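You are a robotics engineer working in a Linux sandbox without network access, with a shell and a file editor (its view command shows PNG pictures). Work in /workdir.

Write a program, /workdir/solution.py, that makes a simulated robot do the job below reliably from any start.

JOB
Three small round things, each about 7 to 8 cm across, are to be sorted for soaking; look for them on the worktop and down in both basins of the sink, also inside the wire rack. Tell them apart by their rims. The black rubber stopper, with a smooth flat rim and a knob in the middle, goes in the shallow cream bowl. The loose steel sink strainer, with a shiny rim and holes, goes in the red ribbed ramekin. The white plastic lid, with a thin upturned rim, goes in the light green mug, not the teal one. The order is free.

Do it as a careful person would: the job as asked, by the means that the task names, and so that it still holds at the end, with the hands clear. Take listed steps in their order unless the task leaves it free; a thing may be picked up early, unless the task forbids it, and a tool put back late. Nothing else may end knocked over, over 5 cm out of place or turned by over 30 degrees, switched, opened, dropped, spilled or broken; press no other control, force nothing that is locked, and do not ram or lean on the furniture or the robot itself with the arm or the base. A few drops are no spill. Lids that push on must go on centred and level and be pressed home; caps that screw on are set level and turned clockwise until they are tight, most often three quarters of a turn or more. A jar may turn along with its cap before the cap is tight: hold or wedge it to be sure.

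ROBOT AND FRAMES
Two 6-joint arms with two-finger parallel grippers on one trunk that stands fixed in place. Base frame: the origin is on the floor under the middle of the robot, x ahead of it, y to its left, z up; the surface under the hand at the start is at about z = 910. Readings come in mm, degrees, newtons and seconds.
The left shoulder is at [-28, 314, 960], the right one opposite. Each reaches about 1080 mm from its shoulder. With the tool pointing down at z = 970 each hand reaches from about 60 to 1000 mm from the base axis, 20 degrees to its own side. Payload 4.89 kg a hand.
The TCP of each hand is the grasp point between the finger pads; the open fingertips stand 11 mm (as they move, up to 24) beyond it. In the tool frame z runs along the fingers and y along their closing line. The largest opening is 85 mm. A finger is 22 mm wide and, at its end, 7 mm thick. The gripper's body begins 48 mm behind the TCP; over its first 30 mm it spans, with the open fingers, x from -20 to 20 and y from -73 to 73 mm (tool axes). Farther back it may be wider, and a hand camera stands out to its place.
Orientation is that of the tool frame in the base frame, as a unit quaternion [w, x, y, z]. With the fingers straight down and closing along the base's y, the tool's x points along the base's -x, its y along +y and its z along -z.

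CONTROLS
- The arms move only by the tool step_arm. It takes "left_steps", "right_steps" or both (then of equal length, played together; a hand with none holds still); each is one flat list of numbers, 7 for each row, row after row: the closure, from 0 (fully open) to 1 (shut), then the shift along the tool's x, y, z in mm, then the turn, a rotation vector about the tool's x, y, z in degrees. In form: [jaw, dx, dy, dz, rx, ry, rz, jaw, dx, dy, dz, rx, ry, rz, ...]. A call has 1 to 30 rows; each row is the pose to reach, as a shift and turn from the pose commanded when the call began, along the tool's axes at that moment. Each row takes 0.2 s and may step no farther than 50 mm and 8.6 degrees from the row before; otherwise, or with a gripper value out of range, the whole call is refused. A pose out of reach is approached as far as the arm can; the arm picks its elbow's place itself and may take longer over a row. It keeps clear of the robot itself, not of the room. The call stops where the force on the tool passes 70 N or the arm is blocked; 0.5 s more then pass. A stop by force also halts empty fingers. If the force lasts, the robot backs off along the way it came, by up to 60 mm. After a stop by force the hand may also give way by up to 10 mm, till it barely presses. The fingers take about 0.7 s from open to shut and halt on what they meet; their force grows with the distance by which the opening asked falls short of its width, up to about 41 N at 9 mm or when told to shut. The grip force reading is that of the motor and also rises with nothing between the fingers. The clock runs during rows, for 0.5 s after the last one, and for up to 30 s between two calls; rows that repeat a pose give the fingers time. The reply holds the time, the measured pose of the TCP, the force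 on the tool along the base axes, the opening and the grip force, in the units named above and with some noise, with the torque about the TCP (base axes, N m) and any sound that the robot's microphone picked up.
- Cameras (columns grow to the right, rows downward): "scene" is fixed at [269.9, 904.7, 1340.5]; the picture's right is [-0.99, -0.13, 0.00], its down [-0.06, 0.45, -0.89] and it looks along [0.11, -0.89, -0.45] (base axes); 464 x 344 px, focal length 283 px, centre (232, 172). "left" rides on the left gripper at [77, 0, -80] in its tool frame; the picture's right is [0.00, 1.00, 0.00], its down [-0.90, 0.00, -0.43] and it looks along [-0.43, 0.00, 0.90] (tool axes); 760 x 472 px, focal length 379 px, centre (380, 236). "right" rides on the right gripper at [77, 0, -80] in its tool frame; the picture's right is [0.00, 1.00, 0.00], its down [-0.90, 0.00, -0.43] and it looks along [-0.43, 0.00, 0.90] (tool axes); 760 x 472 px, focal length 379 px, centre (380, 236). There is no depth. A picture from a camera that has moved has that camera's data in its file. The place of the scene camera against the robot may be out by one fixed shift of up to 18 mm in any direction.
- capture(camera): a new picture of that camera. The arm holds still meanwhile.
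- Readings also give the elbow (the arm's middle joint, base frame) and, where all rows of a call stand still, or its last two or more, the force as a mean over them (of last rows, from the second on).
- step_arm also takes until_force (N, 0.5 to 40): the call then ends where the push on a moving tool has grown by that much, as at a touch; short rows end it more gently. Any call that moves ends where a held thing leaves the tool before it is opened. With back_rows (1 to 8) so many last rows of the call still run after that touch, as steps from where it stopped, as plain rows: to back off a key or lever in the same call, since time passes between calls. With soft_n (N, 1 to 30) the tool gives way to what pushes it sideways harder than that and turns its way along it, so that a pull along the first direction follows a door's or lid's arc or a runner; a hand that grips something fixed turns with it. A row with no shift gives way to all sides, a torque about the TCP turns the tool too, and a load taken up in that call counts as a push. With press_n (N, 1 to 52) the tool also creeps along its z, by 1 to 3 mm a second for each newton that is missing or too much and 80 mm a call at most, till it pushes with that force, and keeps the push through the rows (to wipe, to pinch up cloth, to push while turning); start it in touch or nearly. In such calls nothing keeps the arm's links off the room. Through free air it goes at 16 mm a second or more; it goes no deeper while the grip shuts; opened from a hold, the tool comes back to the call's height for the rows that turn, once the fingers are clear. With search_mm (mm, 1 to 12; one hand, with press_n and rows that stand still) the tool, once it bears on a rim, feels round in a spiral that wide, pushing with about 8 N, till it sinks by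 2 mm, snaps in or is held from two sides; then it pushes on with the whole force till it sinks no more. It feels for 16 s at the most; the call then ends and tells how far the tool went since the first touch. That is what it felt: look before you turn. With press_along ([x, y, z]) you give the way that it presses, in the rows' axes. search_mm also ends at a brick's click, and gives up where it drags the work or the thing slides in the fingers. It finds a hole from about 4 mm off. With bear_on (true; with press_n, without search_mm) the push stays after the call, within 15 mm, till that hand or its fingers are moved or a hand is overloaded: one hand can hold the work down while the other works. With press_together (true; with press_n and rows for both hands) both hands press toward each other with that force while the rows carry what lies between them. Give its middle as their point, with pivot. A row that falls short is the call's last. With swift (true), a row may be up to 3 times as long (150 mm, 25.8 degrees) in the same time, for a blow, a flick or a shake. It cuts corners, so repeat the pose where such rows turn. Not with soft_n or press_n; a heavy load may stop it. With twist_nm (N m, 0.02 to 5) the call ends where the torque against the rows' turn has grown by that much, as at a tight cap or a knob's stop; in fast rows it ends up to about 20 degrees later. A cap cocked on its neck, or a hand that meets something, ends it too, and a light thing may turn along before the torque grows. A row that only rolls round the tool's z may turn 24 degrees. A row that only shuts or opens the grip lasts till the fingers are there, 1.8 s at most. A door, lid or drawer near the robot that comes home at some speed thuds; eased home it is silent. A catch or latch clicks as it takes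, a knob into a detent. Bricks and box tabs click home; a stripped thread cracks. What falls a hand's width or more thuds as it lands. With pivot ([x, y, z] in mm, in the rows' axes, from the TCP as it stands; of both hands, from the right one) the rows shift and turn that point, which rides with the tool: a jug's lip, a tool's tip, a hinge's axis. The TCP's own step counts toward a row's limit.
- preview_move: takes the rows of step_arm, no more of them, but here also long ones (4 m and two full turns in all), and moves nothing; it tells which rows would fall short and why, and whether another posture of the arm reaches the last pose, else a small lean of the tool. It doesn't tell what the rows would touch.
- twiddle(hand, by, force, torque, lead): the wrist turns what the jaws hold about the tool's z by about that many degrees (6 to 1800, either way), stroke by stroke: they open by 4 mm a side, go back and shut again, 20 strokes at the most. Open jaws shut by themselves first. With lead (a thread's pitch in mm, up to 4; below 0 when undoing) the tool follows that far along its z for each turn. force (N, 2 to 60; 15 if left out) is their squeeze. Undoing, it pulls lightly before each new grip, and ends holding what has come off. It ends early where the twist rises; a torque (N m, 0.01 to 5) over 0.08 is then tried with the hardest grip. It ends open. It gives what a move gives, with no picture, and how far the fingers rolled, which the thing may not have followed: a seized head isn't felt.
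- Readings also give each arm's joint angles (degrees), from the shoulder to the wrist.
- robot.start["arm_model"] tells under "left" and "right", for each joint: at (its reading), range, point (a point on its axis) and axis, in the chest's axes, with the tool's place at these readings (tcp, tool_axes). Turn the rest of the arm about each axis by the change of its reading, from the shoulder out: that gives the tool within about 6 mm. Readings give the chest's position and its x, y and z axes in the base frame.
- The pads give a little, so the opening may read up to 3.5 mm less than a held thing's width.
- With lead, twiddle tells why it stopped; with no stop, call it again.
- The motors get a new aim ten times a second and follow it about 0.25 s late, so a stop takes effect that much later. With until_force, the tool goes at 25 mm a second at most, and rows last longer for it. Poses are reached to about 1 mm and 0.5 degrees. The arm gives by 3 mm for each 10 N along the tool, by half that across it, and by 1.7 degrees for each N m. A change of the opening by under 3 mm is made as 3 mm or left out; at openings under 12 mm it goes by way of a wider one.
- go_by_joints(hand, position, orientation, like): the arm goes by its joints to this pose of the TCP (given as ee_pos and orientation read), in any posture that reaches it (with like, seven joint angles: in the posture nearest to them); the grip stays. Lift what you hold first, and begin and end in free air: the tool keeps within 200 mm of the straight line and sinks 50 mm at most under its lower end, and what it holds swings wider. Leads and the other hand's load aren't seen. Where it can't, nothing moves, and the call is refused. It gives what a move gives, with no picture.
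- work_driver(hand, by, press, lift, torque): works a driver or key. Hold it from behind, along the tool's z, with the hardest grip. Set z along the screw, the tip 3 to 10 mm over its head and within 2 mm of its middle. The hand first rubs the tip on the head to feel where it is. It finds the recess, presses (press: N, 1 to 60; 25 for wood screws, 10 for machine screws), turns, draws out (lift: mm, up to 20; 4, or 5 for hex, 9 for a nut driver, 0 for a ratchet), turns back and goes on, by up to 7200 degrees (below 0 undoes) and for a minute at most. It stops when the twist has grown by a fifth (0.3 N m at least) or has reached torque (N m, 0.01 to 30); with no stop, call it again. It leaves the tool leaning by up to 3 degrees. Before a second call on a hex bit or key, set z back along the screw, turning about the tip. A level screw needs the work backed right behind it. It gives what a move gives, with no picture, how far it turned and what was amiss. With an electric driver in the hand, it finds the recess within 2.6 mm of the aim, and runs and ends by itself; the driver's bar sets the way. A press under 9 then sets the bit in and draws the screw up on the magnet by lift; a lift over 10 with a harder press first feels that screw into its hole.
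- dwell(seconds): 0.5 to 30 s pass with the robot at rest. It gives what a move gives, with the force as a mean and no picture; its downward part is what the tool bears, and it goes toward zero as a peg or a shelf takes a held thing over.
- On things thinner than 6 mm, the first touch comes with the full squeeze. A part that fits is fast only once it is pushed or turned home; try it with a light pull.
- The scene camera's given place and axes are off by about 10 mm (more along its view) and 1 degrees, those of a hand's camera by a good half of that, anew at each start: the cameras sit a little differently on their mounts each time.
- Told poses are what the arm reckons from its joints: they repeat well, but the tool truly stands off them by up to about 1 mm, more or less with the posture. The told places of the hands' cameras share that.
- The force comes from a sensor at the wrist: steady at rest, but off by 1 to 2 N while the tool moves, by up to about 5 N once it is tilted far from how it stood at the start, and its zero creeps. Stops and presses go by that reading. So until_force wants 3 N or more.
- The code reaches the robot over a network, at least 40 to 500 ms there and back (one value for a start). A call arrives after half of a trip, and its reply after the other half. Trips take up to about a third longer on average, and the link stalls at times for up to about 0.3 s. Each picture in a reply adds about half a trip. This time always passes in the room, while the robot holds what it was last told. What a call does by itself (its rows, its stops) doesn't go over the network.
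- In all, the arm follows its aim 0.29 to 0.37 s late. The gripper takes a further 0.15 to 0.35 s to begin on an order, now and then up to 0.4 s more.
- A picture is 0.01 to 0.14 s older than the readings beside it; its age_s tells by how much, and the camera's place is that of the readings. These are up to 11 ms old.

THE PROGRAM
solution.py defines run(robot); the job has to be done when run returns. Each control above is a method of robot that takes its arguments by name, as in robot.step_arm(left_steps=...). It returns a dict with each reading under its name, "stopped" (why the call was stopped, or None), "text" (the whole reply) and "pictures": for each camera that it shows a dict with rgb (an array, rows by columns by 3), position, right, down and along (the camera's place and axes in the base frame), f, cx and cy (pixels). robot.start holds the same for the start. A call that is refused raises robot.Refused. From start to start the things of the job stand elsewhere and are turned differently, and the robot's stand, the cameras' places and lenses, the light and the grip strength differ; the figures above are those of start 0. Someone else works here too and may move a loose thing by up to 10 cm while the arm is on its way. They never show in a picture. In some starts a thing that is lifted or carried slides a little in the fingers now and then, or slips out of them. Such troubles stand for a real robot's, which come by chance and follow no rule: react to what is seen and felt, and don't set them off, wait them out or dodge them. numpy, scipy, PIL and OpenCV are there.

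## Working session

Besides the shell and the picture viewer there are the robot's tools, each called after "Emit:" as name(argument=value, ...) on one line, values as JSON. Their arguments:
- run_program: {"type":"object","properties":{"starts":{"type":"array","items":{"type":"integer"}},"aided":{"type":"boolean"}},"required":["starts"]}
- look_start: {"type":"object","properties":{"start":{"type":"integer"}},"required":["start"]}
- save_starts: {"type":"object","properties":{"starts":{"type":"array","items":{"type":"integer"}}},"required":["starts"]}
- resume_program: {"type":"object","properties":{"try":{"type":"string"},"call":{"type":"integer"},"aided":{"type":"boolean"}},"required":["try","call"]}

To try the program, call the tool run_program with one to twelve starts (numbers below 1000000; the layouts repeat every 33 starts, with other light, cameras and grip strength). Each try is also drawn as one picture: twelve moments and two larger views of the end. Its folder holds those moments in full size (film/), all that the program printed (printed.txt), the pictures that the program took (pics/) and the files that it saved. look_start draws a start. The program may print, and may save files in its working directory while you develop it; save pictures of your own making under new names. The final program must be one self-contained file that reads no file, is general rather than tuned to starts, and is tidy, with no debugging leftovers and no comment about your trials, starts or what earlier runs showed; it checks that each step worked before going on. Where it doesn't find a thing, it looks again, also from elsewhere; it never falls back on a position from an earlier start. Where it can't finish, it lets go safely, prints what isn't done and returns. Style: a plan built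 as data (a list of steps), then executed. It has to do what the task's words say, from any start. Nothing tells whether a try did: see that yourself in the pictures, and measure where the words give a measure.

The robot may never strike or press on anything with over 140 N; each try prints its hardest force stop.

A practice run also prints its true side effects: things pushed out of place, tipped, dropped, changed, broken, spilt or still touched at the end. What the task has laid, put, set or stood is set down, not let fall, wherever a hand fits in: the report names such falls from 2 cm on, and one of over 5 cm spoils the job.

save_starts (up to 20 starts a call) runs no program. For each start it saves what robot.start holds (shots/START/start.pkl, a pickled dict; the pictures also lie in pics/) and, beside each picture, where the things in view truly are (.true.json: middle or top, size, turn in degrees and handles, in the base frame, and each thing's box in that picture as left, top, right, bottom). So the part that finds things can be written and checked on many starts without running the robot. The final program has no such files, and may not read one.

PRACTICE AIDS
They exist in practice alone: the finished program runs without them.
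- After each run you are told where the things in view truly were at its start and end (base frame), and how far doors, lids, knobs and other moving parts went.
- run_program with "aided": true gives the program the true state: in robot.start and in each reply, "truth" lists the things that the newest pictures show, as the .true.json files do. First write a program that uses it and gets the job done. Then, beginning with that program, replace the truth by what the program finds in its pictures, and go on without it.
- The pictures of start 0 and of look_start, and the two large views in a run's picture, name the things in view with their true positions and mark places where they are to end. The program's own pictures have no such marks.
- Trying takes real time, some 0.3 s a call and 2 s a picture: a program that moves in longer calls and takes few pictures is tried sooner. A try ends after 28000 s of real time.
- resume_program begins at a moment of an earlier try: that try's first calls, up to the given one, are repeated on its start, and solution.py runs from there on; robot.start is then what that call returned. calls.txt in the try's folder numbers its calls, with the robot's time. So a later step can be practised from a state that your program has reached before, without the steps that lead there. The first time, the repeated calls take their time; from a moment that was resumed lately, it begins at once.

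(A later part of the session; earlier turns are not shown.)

View /workdir/runs/012_start10/film.png

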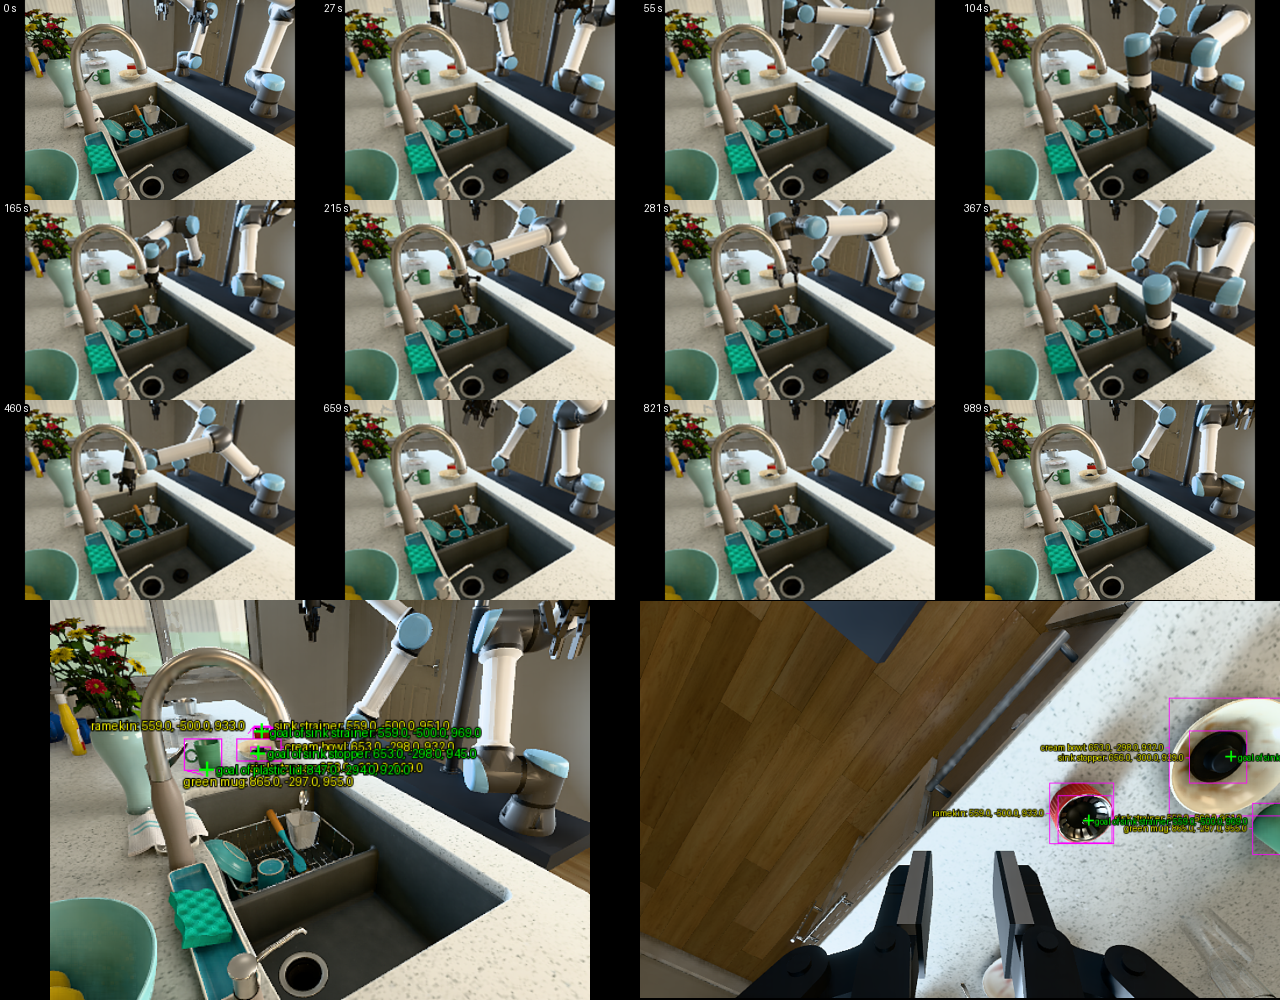

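```bash
cd /workdir && wc -l src/*.py && cat src/p1_model.py
```

```text
  461 src/p1_model.py
  195 src/p2_view.py
  259 src/p3_detect.py
  134 src/p4_grip.py
   92 src/p5_body.py
  294 src/p6_job.py
 1435 total
"""Sort the sink stopper, the sink strainer and the plastic lid into their dishes.

Lengths are in mm. Poses are in the robot's base frame. The kitchen is described in the
sink's frame: the origin is the middle of the sink's front edge, the first axis runs to the
back, the second to the left. Every loose thing of the job is found in the pictures.
"""
import copy
import itertools
from dataclasses import dataclass

import cv2
import numpy as np
from scipy import ndimage, optimize
from scipy.spatial.transform import Rotation

UP = np.array([0.0, 0.0, 1.0])

# ---------------------------------------------------------------- the kitchen and its things

WORKTOP, WORKTOP_UNDERSIDE, WORKTOP_FRONT = 910.0, 880.0, -122.0
SINK_LENGTH, SINK_HALF_WIDTH, BASIN_FLOOR, DIVIDER_TOP = 460.0, 390.0, 638.0, 772.0
RACK_MIDDLE, RACK_HALF, RACK_FLOOR, RACK_TOP = (224.0, -189.0), (189.0, 158.0), 655.0, 755.0
DRAIN = (327.0, 151.0)

# Room that the arms leave alone, as capsules (one end, other end, radius).
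KEEP_OUT = [
    ((513, 0, 910), (513, 0, 1210), 40),         # tap: riser, arc, spout and lever
    ((513, 0, 1210), (480, 8, 1280), 32),
    ((480, 8, 1280), (416, 25, 1303), 32),
    ((416, 25, 1303), (345, 43, 1270), 32),
    ((345, 43, 1270), (303, 54, 1170), 34),
    ((513, 0, 1070), (453, -107, 1131), 28),
    ((520, -290, 915), (520, 370, 915), 65),     # ledge behind the sink
    ((530, 367, 910), (510, 367, 1000), 50),     # soap dispenser
    ((720, 230, 950), (720, 230, 960), 150),     # fruit bowl
    ((602, -346, 910), (602, -346, 1100), 80),   # vase and flowers
    ((602, -346, 1300), (602, -346, 1380), 185),
    ((428, -773, 910), (428, -773, 985), 55),    # back row of the worktop
    ((608, -810, 910), (608, -810, 1030), 60),
    ((518, -983, 910), (518, -983, 1040), 80),
    ((548, -1263, 910), (548, -1263, 980), 160),
    ((860, -1300, 1000), (860, -600, 1000), 190),
]


@dataclass(frozen=True)
class Thing:
    """A thing to be sorted, and how the fingers take it. Heights count from its foot."""
    name: str
    radius: float
    height: float
    width: float       # between the pads
    squeeze: float     # the opening that is asked for to hold it
    opening: float     # on the way in and out
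    grip_z: float      # middle of the part that is gripped
    tips_z: float      # lowest point of the fingertips
    side_lean: int     # degrees that the tool may lean along its closing line
    slack: float       # degrees that the thing may be off level when it is let go
    handle: float = 0

    def distance(self, offsets):
        return corner_distance(norm(offsets[:, :2]) - self.radius, offsets[:, 2] - self.height)


@dataclass(frozen=True)
class Dish:
    """A dish on the worktop. Heights count from the worktop."""
    name: str
    radius: float
    height: float
    handle: float      # how far anything stands out beyond the rim
    seat_z: float      # where the foot of its thing is when the fingers open
    narrow: bool       # too narrow for the fingers with the thing between them

    def distance(self, offsets):
        out, rise = norm(offsets[:, :2]) - self.radius, offsets[:, 2] - self.height
        wall = corner_distance(np.maximum(-4 - out, out), rise)
        return np.minimum(wall, corner_distance(np.maximum(-4 - out, out - self.handle), rise + 10))


STOPPER = Thing("sink stopper", 40.5, 25, 30, 18, 60, 17, 10.5, 0, 12)
STRAINER = Thing("sink strainer", 41, 31, 12, 0, 23, 25, 10.5, 15, 8)
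LID = Thing("plastic lid", 31, 10, 62, 49, 80, 6, 1.5, 0, 45)
BOWL = Dish("cream bowl", 87, 45, 0, 8, False)
RAMEKIN = Dish("red ramekin", 44.5, 46, 0, 24, False)
MUG = Dish("light green mug", 42.5, 90, 40, 90, True)

# Sights: a place in the sink's frame, the camera's distance, the slant of the view (mm back and
# to the left for each mm down) and the spin of the hand in degrees (None for any).
RIGHT_WORKTOP_SIGHTS = [
    ((150, -760, WORKTOP), 480, (0.15, 0), 0), ((120, -560, WORKTOP), 450, (0.15, 0.2), 80),
    ((100, -640, WORKTOP), 340, (0.5, 0), 0), ((130, -720, WORKTOP), 400, (0, -0.2), -80),
    ((60, -560, WORKTOP), 330, (0, 0), 40), ((60, -760, WORKTOP), 330, (0.3, 0), -40),
]
LEFT_WORKTOP_SIGHTS = [
    ((100, -450, WORKTOP), 450, (0.1, -0.2), 0), ((100, -480, WORKTOP), 420, (0.15, -0.2), 80),
    ((60, -500, WORKTOP), 330, (0.3, -0.5), 0), ((80, -480, WORKTOP), 370, (0, 0), -80),
    ((60, -560, WORKTOP), 330, (0, -0.2), 40), ((60, -560, WORKTOP), 330, (0.3, -0.3), -40),
]
SINK_SIGHTS = [((224, -210, 700), 400, slant, None)
               for slant in ((0, 0), (0, 0.4), (0.4, 0), (-0.3, 0), (0, -0.45))]
SINK_SIGHTS += [((210, 200, BASIN_FLOOR), 460, (0.1, 0), None)]
SEARCH_SIGHTS = [((a, b, WORKTOP), 420, (0.2, 0), None) for a in (20, 300) for b in (-560, -860)]
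SEARCH_SIGHTS += [((-40, b, WORKTOP), 400, (0, 0), None) for b in (-220, 150)]
SEARCH_SIGHTS += [((120, 520, WORKTOP), 420, (0.2, 0), None), ((100, -1120, WORKTOP), 420, (0, 0), None)]
SEARCH_SIGHTS += [((a, b, BASIN_FLOOR if b > 0 else RACK_FLOOR), 370, (0, 0), None)
                  for a in (130, 320) for b in (-280, -120, 130, 270)]

PLAN = [
    ("find_sink", {}),
    ("calibrate", {"hand": "right", "sights": RIGHT_WORKTOP_SIGHTS}),
    ("place_sink", {}),
    ("calibrate", {"hand": "left", "sights": LEFT_WORKTOP_SIGHTS}),
    ("survey", {"hand": "left", "sights": SINK_SIGHTS}),
    ("place_sink", {}),
    ("map_room", {"items": [BOWL, MUG, RAMEKIN, LID, STOPPER, STRAINER]}),
    ("sort", {"thing": LID, "dish": MUG}),
    ("sort", {"thing": STOPPER, "dish": BOWL}),
    ("sort", {"thing": STRAINER, "dish": RAMEKIN}),
    ("review", {}),
    ("clear_hands", {}),
]
ATTEMPTS = 10


class Trouble(Exception):
    """Something did not go as planned."""


class NoWay(Trouble):
    """An arm cannot get to where it is wanted."""


class Hopeless(Trouble):
    """Trying again would not help."""


class Blocked(Hopeless):
    """An arm has met something on a way that seemed free."""


class Lost(Trouble):
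    """A thing or dish has to be looked for, beginning at a place."""

    def __init__(self, item, place, why):
        super().__init__(f"the {item.name} {why}")
        self.item, self.place = item, place


# ---------------------------------------------------------------- geometry

def dot(u, v):
    return np.einsum("...i,...i", u, v)


def norm(v):
    return np.sqrt(dot(v, v))


def turn_z(angle):
    return Rotation.from_rotvec([0, 0, angle]).as_matrix()


def tool_axes(angles):
    """Tool axes for rows of (yaw, pitch, roll) in degrees; all zero is straight down."""
    turned = Rotation.from_euler("ZYX", np.asarray(angles) * [1, -1, 1], degrees=True)
    return turned.as_matrix() * [-1, 1, -1]


def capsule_distance(points, a, b, radius):
    line, rel = b - a, points - a
    t = np.clip(dot(rel, line) / dot(line, line), 0, 1)
    return norm(rel - t[..., None] * line) - radius


def corner_distance(u, v):
    """Signed distance to the solid where both u and v are negative."""
    return np.where(np.minimum(u, v) > 0, np.sqrt(u * u + v * v), np.maximum(u, v))


def circle(radius, count):
    angle = np.arange(count) * 2 * np.pi / count
    return radius * np.column_stack([np.cos(angle), np.sin(angle), np.zeros(count)])


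# ---------------------------------------------------------------- the arms

def link_angle(gap):
    return np.arcsin((gap / 2 - 5.65) / 57.4)


def finger_reach(gap):
    """How far the fingertips stand beyond the TCP at this opening."""
    return 57.4 * np.cos(link_angle(gap)) - 32.9


def hand_balls(gap):
    """The hand as balls (x, y, z, radius) in its tool frame, without the very fingertips."""
    tip, swing = finger_reach(gap), link_angle(85.3) - link_angle(gap)
    knuckle = np.array([30.6 + 31.5 * np.cos(swing) + 4.1 * np.sin(swing),
                        -83.5 + 31.5 * np.sin(swing) - 4.1 * np.cos(swing)])
    joint = np.array([gap / 2 + 25.5, tip - 51])
    finger = [(gap / 2 + 7, tip - 20), (gap / 2 + 8, tip - 35), (gap / 2 + 10, tip - 48)]
    finger += list(np.linspace(joint, knuckle, 5))
    balls = [(x, side * y, z, 8) for y, z in finger for side in (-1, 1) for x in (-6, 6)]
    balls += [(0, y, z, 21) for y, z in ((0, -65), (-22, -82), (22, -82), (-24, -100), (24, -100))]
    balls += [(0, 0, z, 43) for z in (-128, -155, -190, -225, -262)]
    balls += [(81, 0, -100, 24), (52, 0, -115, 12), (-45, 0, -95, 21), (-45, 0, -114, 21)]
    return np.array(balls, float)


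@dataclass
class Hold:
    """A held thing with its foot and its upright axis in the tool frame."""
    thing: Thing
    foot: np.ndarray
    axes: np.ndarray

    def balls(self):
        ring = circle(self.thing.radius - 12, 10) + 12 * UP
        return np.column_stack([self.foot + ring @ self.axes.T, np.full(len(ring), 12.0)])


class Arm:
    """One arm. A posture is (bearing, upper arm, forearm, wrist link, side lean, spin) in rad."""
    UPPER, FORE, WRIST, TOOL, OFFSET = 425.0, 392.0, 100.0, 242.0, 134.0
    TRAVEL = np.array([650.0, 550.0, 400.0, 220.0, 220.0, 70.0])    # mm of motion for each rad

    def __init__(self, name, start):
        self.name = name
        self.side = 1 if name == "left" else -1
        self.base = np.add(start["chest position"], start["arm_model"][name]["point"][0])
        self.mount = np.zeros(6)    # correction of the camera's told place and axes
        self.white = np.full(3, 200, np.float32)    # the worktop's colour in this camera
        self.closure = 0.0
        self.hold = None
        self.read(start)

    def read(self, reply):
        w, x, y, z = reply[self.name + "_orientation"]
        self.tcp = np.array(reply[self.name + "_ee_pos"], float)
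        self.axes = Rotation.from_quat([x, y, z, w]).as_matrix()
        self.gap = float(np.clip(reply[self.name + "_finger_gap"], 0, 85.3))
        self.posture = self.solve(self.tcp, self.axes)[0]

    @staticmethod
    def plane(bearing):
        out = np.stack([np.cos(bearing), np.sin(bearing), 0 * bearing], -1)
        return out, np.cross(UP, out)

    def chain(self, posture):
        """The links as capsules, the TCP and the tool axes."""
        out, left = self.plane(posture[..., 0])
        sin, cos = np.sin(posture)[..., None], np.cos(posture)[..., None]
        upper, fore, link = (out * sin[..., i, :] + UP * cos[..., i, :] for i in (1, 2, 3))
        inward = -self.side * left
        z = np.cross(left, link) * cos[..., 4, :] - inward * sin[..., 4, :]
        x = -link * cos[..., 5, :] + np.cross(z, link) * sin[..., 5, :]
        shoulder = self.base + 138 * inward
        elbow = self.base + 7 * inward + self.UPPER * upper
        wrist = elbow + self.FORE * fore
        bend = wrist + (self.OFFSET - 7) * inward
        head = bend + self.WRIST * link
        links = [(shoulder, elbow + 131 * inward, 58), (elbow, elbow + 140 * inward, 64),
                 (elbow, wrist, 50), (wrist - 20 * inward, bend, 50), (bend - 10 * link, head, 50)]
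        return links, head + self.TOOL * z, np.stack([x, np.cross(z, x), z], -1)

    def solve(self, tcp, axes):
        """The elbow-up posture for each pose, and whether the joints allow it."""
        x, z = axes[..., 0], axes[..., 2]
        head = tcp - self.TOOL * z - self.base
        span = np.maximum(np.hypot(head[..., 0], head[..., 1]), self.OFFSET)
        bearing = np.arctan2(head[..., 1], head[..., 0]) + self.side * np.arcsin(self.OFFSET / span)
        out, left = self.plane(bearing)
        lean = np.arcsin(self.side * dot(z, left))
        pitch = np.arctan2(-z[..., 2], dot(z, out))
        link = out * np.sin(pitch)[..., None] + UP * np.cos(pitch)[..., None]
        spin = np.arctan2(dot(x, np.cross(z, link)), -dot(x, link))
        r, h = dot(head - self.WRIST * link, out), dot(head - self.WRIST * link, UP)
        cos = (r * r + h * h - self.UPPER ** 2 - self.FORE ** 2) / (2 * self.UPPER * self.FORE)
        bend = np.arccos(np.clip(cos, -1, 1))
        upper = np.arctan2(r, h) - np.arctan2(self.FORE * np.sin(bend),
                                              self.UPPER + self.FORE * np.cos(bend))
        posture = np.stack([bearing, upper, upper + bend, pitch, lean, spin], -1)
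        return posture, self.allows(posture) & (span > self.OFFSET + 25)

    @staticmethod
    def allows(posture):
        bearing, upper, fore, pitch, lean, spin = np.degrees(np.moveaxis(posture, -1, 0))
        return ((abs(bearing) < 130) & (abs(upper - 15) < 85) & (abs(fore - upper - 84) < 72)
                & (abs(pitch - 90) < 65) & (abs(lean) < 50) & (abs(spin) < 170))

    def capsules(self):
        """The whole arm as it stands, for the other arm to keep off."""
        links, tcp, axes = self.chain(self.posture)
        return links + [(tcp - 30 * axes[:, 2], tcp - self.TOOL * axes[:, 2], 95),
                        (self.base - 160 * UP, self.base + 10 * UP, 75)]

    def clearance(self, posture, room, gap, hold=None):
        """The least distance from the arm and its load to anything else, for each posture."""
        links, tcp, axes = self.chain(posture)
        balls = hand_balls(gap) if hold is None else np.vstack([hand_balls(gap), hold.balls()])
        hand = tcp[:, None] + balls[:, :3] @ np.swapaxes(axes, 1, 2)
        points, radii = [hand], [balls[:, 3]]
        for (a, b, radius), count, first in zip(links, (4, 2, 10, 5, 4), (0.4, 0, 0, 0, 0)):
            points.append(np.stack([a + t * (b - a) for t in np.linspace(first, 1, count)], 1))
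            radii.append(np.full(count, radius))
        radii = np.concatenate(radii)
        free = room.distance(np.concatenate(points, 1).reshape(-1, 3), self, room.margin + 75)
        free = np.min(free.reshape(-1, len(radii)) - radii, 1)
        (shoulder, elbow, radius), big = links[0], balls[:, 3] > 20
        own = [(shoulder[:, None], elbow[:, None], radius + 10),
               (self.base, shoulder[:, None], 75), (self.base - 160 * UP, self.base, 80)]
        for capsule in own:
            free = np.minimum(free, np.min(capsule_distance(hand[:, big], *capsule) - balls[big, 3], 1))
        # The shoulder's housing dips below the worktop. It moves little, so it needs less room.
        for point in (self.base + 1.3 * (shoulder - self.base), shoulder + 0.2 * (elbow - shoulder)):
            free = np.minimum(free, 4 * (room.furniture_distance(point) - 62))
        return free


# ---------------------------------------------------------------- what the arms must not touch

def outside_rack(local):
    """How far places in the sink's frame lie outside the rack's rim."""
    u, v = (abs(local[..., i] - RACK_MIDDLE[i]) - RACK_HALF[i] for i in (0, 1))
    return np.maximum(np.maximum(u, v), (u + v + 38) / np.sqrt(2))


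class Room:
    """The kitchen as far as it is known: the sink's place, the things seen, the rack's load."""
    MARGIN = 30.0
    CELL, GRID_CORNER, GRID_SHAPE = 4.0, np.array([0.0, -390.0, 650.0]), (116, 98, 60)

    def __init__(self, arms):
        self.arms = arms
        self.places = {}        # thing or dish -> its foot
        self.margin = self.MARGIN + 40    # kept on the way; more till the sink is placed exactly
        self.rack_load = None   # distance to what lies in the rack, on a grid
        self.set_sink((0, 0, 0))

    def without(self, thing, arms=False):
        """The same room with a thing taken out, and with the arms out of each other's way."""
        room = copy.copy(self)
        room.places = {item: foot for item, foot in self.places.items() if item is not thing}
        room.arms = [] if arms else self.arms
        return room

    def set_sink(self, pose):
        self.sink = np.array(pose, float)
        self.origin, self.axes = np.array([pose[0], pose[1], 0.0]), turn_z(pose[2])

    def to_sink(self, points):
        return (points - self.origin) @ self.axes

    def to_base(self, points):
        return np.asarray(points, float) @ self.axes.T + self.origin

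    def zone_floor(self, point):
        """The height of what a thing at this place stands on."""
        a, b, _ = self.to_sink(point)
        if not (0 < a < SINK_LENGTH and abs(b) < SINK_HALF_WIDTH):
            return WORKTOP
        return BASIN_FLOOR if b > 0 else RACK_FLOOR

    def kept_out(self, point):
        local = self.to_sink(point)
        return any(capsule_distance(local, np.array(a), np.array(b), radius) < -20 for a, b, radius in KEEP_OUT)

    def furniture_distance(self, points):
        a, b, z = np.moveaxis(self.to_sink(points), -1, 0)
        inset = 3 + 20 * np.clip((WORKTOP_UNDERSIDE - z) / 240, 0, 1)
        wall = np.minimum(np.minimum(a, SINK_LENGTH - a), SINK_HALF_WIDTH - abs(b)) - inset
        top = corner_distance(np.maximum(wall, WORKTOP_FRONT - a), z - WORKTOP)
        divider = corner_distance(abs(b) - 20, z - DIVIDER_TOP - 3)
        return np.minimum(np.minimum(top, divider), z - BASIN_FLOOR)

    def rack_distance(self, local):
        outside = outside_rack(local)
        slope = 0.22 * np.maximum(RACK_TOP - local[..., 2], 0)
        free = corner_distance(abs(outside + slope) - 2, local[..., 2] - RACK_TOP)
        if self.rack_load is None:
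            return np.minimum(free, corner_distance(outside, local[..., 2] - RACK_TOP - 80))
        cell = np.moveaxis((local - self.GRID_CORNER) / self.CELL, -1, 0)
        load = ndimage.map_coordinates(self.rack_load, cell, order=1, cval=200)
        return np.minimum(free, load)

    def distance(self, points, arm, enough):
        """The distance from each point to the nearest obstacle; beyond enough it is not exact."""
        free = self.furniture_distance(points)
        low = points[:, 2] < WORKTOP
        free[low] = np.minimum(free[low], self.rack_distance(self.to_sink(points[low])))
        x, y, z = points.T.copy()

        def round_about(a, b, reach):
            (x0, y0, z0), (x1, y1, z1) = np.minimum(a, b) - reach, np.maximum(a, b) + reach
            return np.flatnonzero((x > x0) & (x < x1) & (y > y0) & (y < y1) & (z > z0) & (z < z1))

        capsules = [(self.to_base(a), self.to_base(b), radius) for a, b, radius in KEEP_OUT]
        capsules.append((700 * UP, 1700 * UP, 70))    # the robot's mast
        capsules += [c for other in self.arms if other is not arm for c in other.capsules()]
        for a, b, radius in capsules:
            near = round_about(a, b, radius + enough)
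            free[near] = np.minimum(free[near], capsule_distance(points[near], a, b, radius))
        for item, foot in self.places.items():
            near = round_about(foot, foot + item.height * UP, item.radius + item.handle + enough)
            free[near] = np.minimum(free[near], item.distance(points[near] - foot))
        return free


def find_route(arm, goal, room):
    """Postures that lead from where the arm is to the goal without touching anything."""
    start, rng = arm.posture, np.random.default_rng(0)
    ends = np.minimum(arm.clearance(np.array([start, goal]), room, arm.gap, arm.hold), room.margin) - 2
    hand_ends = room.to_sink(arm.chain(np.array([start, goal]))[1])
    front = min(WORKTOP_FRONT + 80, hand_ends[:, 0].min() - 10) if arm.hold else -np.inf

    def length(a, b):
        return norm((a - b) * Arm.TRAVEL)

    def passable(way):
        wanted = np.minimum(ends[0] + 0.12 * length(way, start), ends[1] + 0.12 * length(way, goal))
        free = arm.clearance(way, room, arm.gap, arm.hold) >= np.minimum(wanted, room.margin)
        return free & (room.to_sink(arm.chain(way)[1])[:, 0] > front)

    def straight(a, b):
        return passable(np.linspace(a, b, int(length(a, b) / 18) + 2)).all()

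    def shortened(way):
        for _ in range(70):
            if len(way) < 3:
                break
            i, j = np.sort(rng.choice(len(way) - 1, 2, replace=False))
            a, b = (way[k] + rng.random() * (way[k + 1] - way[k]) for k in (i, j))
            if straight(a, b):
                way = way[:i + 1] + [a, b] + way[j + 1:]
        kept = [way[0]]
        for via, following in zip(way[1:], way[2:]):
            if not straight(kept[-1], following):
                kept.append(via)
        return kept[1:] + way[-1:]

    if straight(start, goal):
        return [goal]
    share = np.clip(rng.uniform(-0.3, 1.3, (2500, 1)), 0, 1)
    spread = np.linspace(100, 400, 2500)[:, None] * [1, 1, 1, 0.12, 0.12, 0.08] / Arm.TRAVEL
    aims = start + share * (goal - start) + rng.normal(0, spread)
    trees = [[[start]], [[goal]]]    # ways that grow from either end until two of them meet
    for turn, aim in enumerate(aims[Arm.allows(aims)]):
        own, other = trees[turn % 2], trees[1 - turn % 2]
        way = own[np.argmin(length(np.array([way[-1] for way in own]), aim))]
        new = way[-1] + (aim - way[-1]) * min(1, rng.uniform(60, 260) / length(aim, way[-1]))
        if straight(way[-1], new):
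            own.append(way + [new])
            mate = other[np.argmin(length(np.array([way[-1] for way in other]), new))]
            if straight(new, mate[-1]):
                whole = own[-1] + mate[::-1]
                return shortened(whole[::-1] if turn % 2 else whole)
    raise NoWay(f"the {arm.name} arm has no free way")
```

```bash
cd /workdir && cat src/p6_job.py
```

```text
# ---------------------------------------------------------------- the job

class Sorter(Body):
    """Carries out the steps of the plan."""

    def __init__(self, robot):
        super().__init__(robot)
        self.survey_views = []
        self.last_seen = {}     # thing or dish -> where it was before it went missing
        self.sorted = {}        # thing -> the dish in which it has been seen

    # -- getting to know the room

    def find_sink(self):
        """Place the sink roughly from the first pictures."""
        pictures = self.robot.start["pictures"]
        self.room.set_sink(spot_sink([View(pictures[name], self.arms.get(name)) for name in pictures]))

    def take_views(self, arm, sights):
        for target, distance, slant, spin in sights:
            try:
                yield self.look_at(arm, self.room.to_base(target), distance, slant, spin)
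            except NoWay as trouble:
                print(trouble)

    def calibrate(self, hand, sights):
        """Find how a hand's camera sits on its mount, then place the sink exactly."""
        arm, views = self.arms[hand], []
        self.make_way_for(arm)
        for view in self.take_views(arm, sights):
            views.append(view)
            if len(views) >= 4 and fit_mount(arm, views, self.room):
                break
        else:
            print(f"the {hand} camera's views do not agree well")
        if views:
            arm.white = worktop_colour(views, self.room)
        self.survey_views += views

    def place_sink(self):
        self.room.set_sink(fit_sink(self.survey_views, self.room.sink))
        self.room.margin = Room.MARGIN

    def survey(self, hand, sights):
        arm = self.arms[hand]
        self.make_way_for(arm)
        self.survey_views += self.take_views(arm, sights)

    def map_room(self, items):
        """Note where the survey shows the things and dishes, and what else fills the rack."""
        for item in items:
            self.spot(item, self.survey_views)
        in_rack = [foot for foot in self.room.places.values() if foot[2] == RACK_FLOOR]
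        self.room.rack_load = carve_rack(self.survey_views, self.room, in_rack)

    def spot(self, item, views, near=None, within=0):
        """Note the item's place if one of the views shows it."""
        score, foot = max((detect(item, view, self.room, near, within) for view in views),
                          key=lambda found: found[0], default=(0, None))
        if score >= SIGNS[item].least:
            self.room.places[item] = foot
        return score >= SIGNS[item].least

    def arms_by_nearness(self, point):
        return sorted(self.arms.values(), key=lambda arm: norm(arm.base - point))

    def look_for(self, item, sights, rank=0):
        """Look through the sights with the nearer arm (rank 0) or the other, till the item shows."""
        for sight in sights:
            if isinstance(item, Thing) or sight[0][2] == WORKTOP:
                arm = self.arms_by_nearness(self.room.to_base(sight[0]))[rank]
                self.make_way_for(arm)
                if self.spot(item, self.take_views(arm, [sight])):
                    return True
        return False

    def sights_round(self, place):
        below = (*self.room.to_sink(place)[:2], self.room.zone_floor(place))
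        return [(below, 380, (0, 0), None), (below, 330, (0.2, -0.3), None)]

    def search(self, item):
        """Look for a thing or dish: round where it last was, then everywhere."""
        sights = SEARCH_SIGHTS
        if item in self.last_seen:
            nearby = self.sights_round(self.last_seen[item])
            sights = nearby + sorted(sights, key=lambda sight: norm(np.subtract(sight[0], nearby[0][0])))
        if not (self.look_for(item, sights) or self.look_for(item, sights, 1)):
            raise Hopeless(f"the {item.name} is nowhere to be seen")

    def look_again(self, arm, item, within=125):
        """Measure an item's place anew from where the hand is; tell how far off it was."""
        before = self.room.places[item]
        if not self.spot(item, [self.look(arm)], before, within):
            raise Lost(item, before, "is not where it was")
        return norm(self.room.places[item] - before)

    # -- choosing the way

    def seat_in(self, dish):
        return self.room.places[dish] + dish.seat_z * UP

    def bare_spots(self, thing):
        """Free places on the worktop, the roomiest first."""
        local = level_grid((WORKTOP_FRONT + 60, 340), (-1050, 600), WORKTOP, 30).reshape(-1, 3)
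        spots = self.room.to_base(local)
        space = np.minimum(worktop_inset(local), 130)
        for item, foot in self.room.places.items():
            if item is not thing:
                space = np.minimum(space, norm(spots - foot) - item.radius - item.handle - 25)
        for i in np.argsort(0.05 * norm(spots - self.room.places[thing]) - space):
            if space[i] > thing.radius + 15 and is_bare(spots[i], self.survey_views):
                yield spots[i]

    def choose_leg(self, thing, dish):
        """The arm that takes the thing next, and a spot to leave it on if the dish is too far."""
        room, foot, seat = self.room.without(thing, arms=True), self.room.places[thing], self.seat_in(dish)

        def best_arm(start, end, narrow):
            costs = [plan_grip(arm, room, thing, start, end, narrow).cost for arm in self.arms.values()]
            return min(costs), list(self.arms.values())[int(np.argmin(costs))]

        cost, arm = best_arm(foot, seat, dish.narrow)
        legs, tried = [(cost, arm, None)], []
        for spot in self.bare_spots(thing):
            if len(tried) > 20 or min(leg[0] for leg in legs) < 70 + 8 * len(tried):
                break
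            if all(norm(spot - other) > 80 for other in tried + [foot]):
                tried.append(spot)
                first, arm = best_arm(foot, spot, False)
                if first < np.inf:
                    legs.append((max(first, best_arm(spot, seat, dish.narrow)[0]) + 30, arm, spot))
        cost, arm, spot = min(legs, key=lambda leg: leg[0])
        if cost == np.inf:
            raise Lost(thing, foot, "cannot be reached where it seems to be")
        return arm, spot

    # -- handling

    def take(self, arm, thing, seat, narrow):
        """Grip and lift a thing in a way that lets it be put on the seat."""
        self.set_gap(arm, thing.opening)
        room, axes, shift = self.room.without(thing), None, np.inf
        for _ in range(6):
            reach = plan_grip(arm, room, thing, self.room.places[thing], seat, narrow, axes)
            if reach.cost == np.inf:
                raise Trouble(f"the {arm.name} hand cannot get at the {thing.name}")
            if shift < 3 and np.allclose(axes, reach.axes):
                break
            axes = reach.axes
            self.go_to(arm, reach.tcp + reach.way_out, axes)
            shift = self.look_again(arm, thing)
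        else:
            raise Trouble(f"the {thing.name} shows at a new place each time")
        self.feel_towards(arm, reach.tcp, axes)
        if norm(reach.tcp - arm.tcp) < 12:
            self.set_gap(arm, thing.squeeze)
            if thing.squeeze + 3 < arm.gap < thing.width + 6:
                middle = (self.room.places.pop(thing) + thing.grip_z * UP - arm.tcp) @ arm.axes
                arm.hold = Hold(thing, middle * [1, 0, 1] - thing.grip_z * arm.axes[2], arm.axes.T)
        if not arm.hold:
            self.set_gap(arm, thing.opening)
        stopped = self.go_straight(arm, reach.tcp + reach.way_out, None, 12.0)
        if not arm.hold:
            raise Trouble(f"the fingers missed the {thing.name}")
        if stopped:
            raise Trouble(f"the {thing.name} is caught ({stopped})")

    def let_go(self, arm, reach, narrow=False):
        """Lower the held thing to the touch and open the fingers, if the touch comes where it should."""
        thing = arm.hold.thing
        touched = self.feel_towards(arm, reach.tcp - 14 * UP, reach.axes, 3.5)
        if touched and arm.tcp[2] < reach.tcp[2] + (6 if narrow else 17):
            if narrow:
                self.go_straight(arm, np.maximum(arm.tcp + UP, reach.tcp * UP + arm.tcp * (1 - UP)))
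            arm.hold = None
            self.set_gap(arm, thing.opening)
        self.go_straight(arm, reach.tcp + reach.way_out, None, 15.0)
        return arm.hold is None

    def put_down(self, arm, spot):
        thing = arm.hold.thing
        reach = plan_release(arm, self.room, spot, False)
        self.go_to(arm, reach.tcp + reach.way_out, reach.axes)
        if not self.let_go(arm, reach):
            raise NoWay(f"something is in the way of the {thing.name}")
        self.room.places[thing] = spot

    def put_in(self, arm, dish):
        """Look at the dish past the held thing until its place is sure, then put the thing in."""
        thing, shift = arm.hold.thing, np.inf
        for _ in range(8):
            reach = plan_release(arm, self.room, self.seat_in(dish), dish.narrow)
            if shift < 3:
                self.go_to(arm, reach.tcp + reach.way_out, reach.axes)
                if self.let_go(arm, reach, dish.narrow):
                    self.last_seen[thing] = self.room.places[dish]
                    return
            self.go_to(arm, reach.tcp + reach.way_out - 40 * reach.axes[:, 0], reach.axes)
            shift = self.look_again(arm, dish)
        raise Trouble(f"the {thing.name} does not settle in the {dish.name}")

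    def free_hand(self, arm):
        """Set whatever the hand holds down on the worktop."""
        thing = arm.hold.thing
        self.room.places[thing] = arm.tcp
        spots = list(itertools.islice(self.bare_spots(thing), 60))[::4]
        del self.room.places[thing]
        for spot in spots:
            try:
                return self.put_down(arm, spot)
            except NoWay:
                continue
        raise Trouble(f"there is no place for the {thing.name}")

    def lies_in(self, thing, dish):
        """Look into the dish, from other sides too if need be."""
        for slant in ((0, 0), (0.15, 0.15), (0.15, -0.15)):
            arm = self.arms_by_nearness(self.room.places[dish])[0]
            self.make_way_for(arm)
            view = self.look_at(arm, self.room.places[dish] + dish.height * UP, 270, slant)
            if not self.spot(dish, [view], self.room.places[dish], 125):
                raise Lost(dish, self.room.places[dish], "is not where it was")
            if inside_contrast(thing, dish, view, self.room) >= 1:
                return True
        return False

    def sort(self, thing, dish):
        """Bring a thing into its dish, and see that it lies there."""
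        for _ in range(ATTEMPTS):
            try:
                if self.advance(thing, dish):
                    self.sorted[thing] = dish
                    return
            except Lost as lost:
                print(lost)
                self.room.places.pop(lost.item, None)
                self.last_seen[lost.item] = lost.place
            except Hopeless:
                raise
            except Trouble as trouble:
                print(trouble)
        raise Hopeless(f"the {thing.name} would not go in")

    def advance(self, thing, dish):
        """Take the thing one leg further from whatever state it is in; True once it is in."""
        carrier = next((arm for arm in self.arms.values() if arm.hold), None)
        if dish not in self.room.places:
            self.search(dish)
            if carrier and carrier.hold.thing is thing:
                self.make_way_for(carrier)
                self.put_in(carrier, dish)
        if carrier and carrier.hold:
            self.free_hand(carrier)
        if thing not in self.room.places:
            last = self.last_seen.get(thing, self.room.places[dish])
            astray = norm((last - self.room.places[dish])[:2]) > dish.radius
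            if not (astray and self.look_for(thing, self.sights_round(last))):
                if self.lies_in(thing, dish):
                    return True
                self.search(thing)
        arm, spot = self.choose_leg(thing, dish)
        self.make_way_for(arm)
        if spot is None:
            self.take(arm, thing, self.seat_in(dish), dish.narrow)
            self.put_in(arm, dish)
        else:
            self.take(arm, thing, spot, False)
            self.put_down(arm, spot)
        return False

    def review(self):
        """Look into every dish once more, and put right what is no longer so."""
        for thing, dish in list(self.sorted.items()):
            del self.sorted[thing]
            self.sort(thing, dish)

    def clear_hands(self):
        for arm in self.arms.values():
            if arm.hold:
                self.free_hand(arm)
            self.park(arm)


def run(robot):
    sorter = Sorter(robot)
    for step, arguments in PLAN:
        try:
            getattr(sorter, step)(**arguments)
        except (Trouble, robot.Refused) as trouble:
            print(f"{step}: {trouble}")
    for step, arguments in PLAN:
        if step == "sort":
            done = "is in" if arguments["thing"] in sorter.sorted else "is NOT in"
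            print(f"the {arguments['thing'].name} {done} the {arguments['dish'].name}")
```

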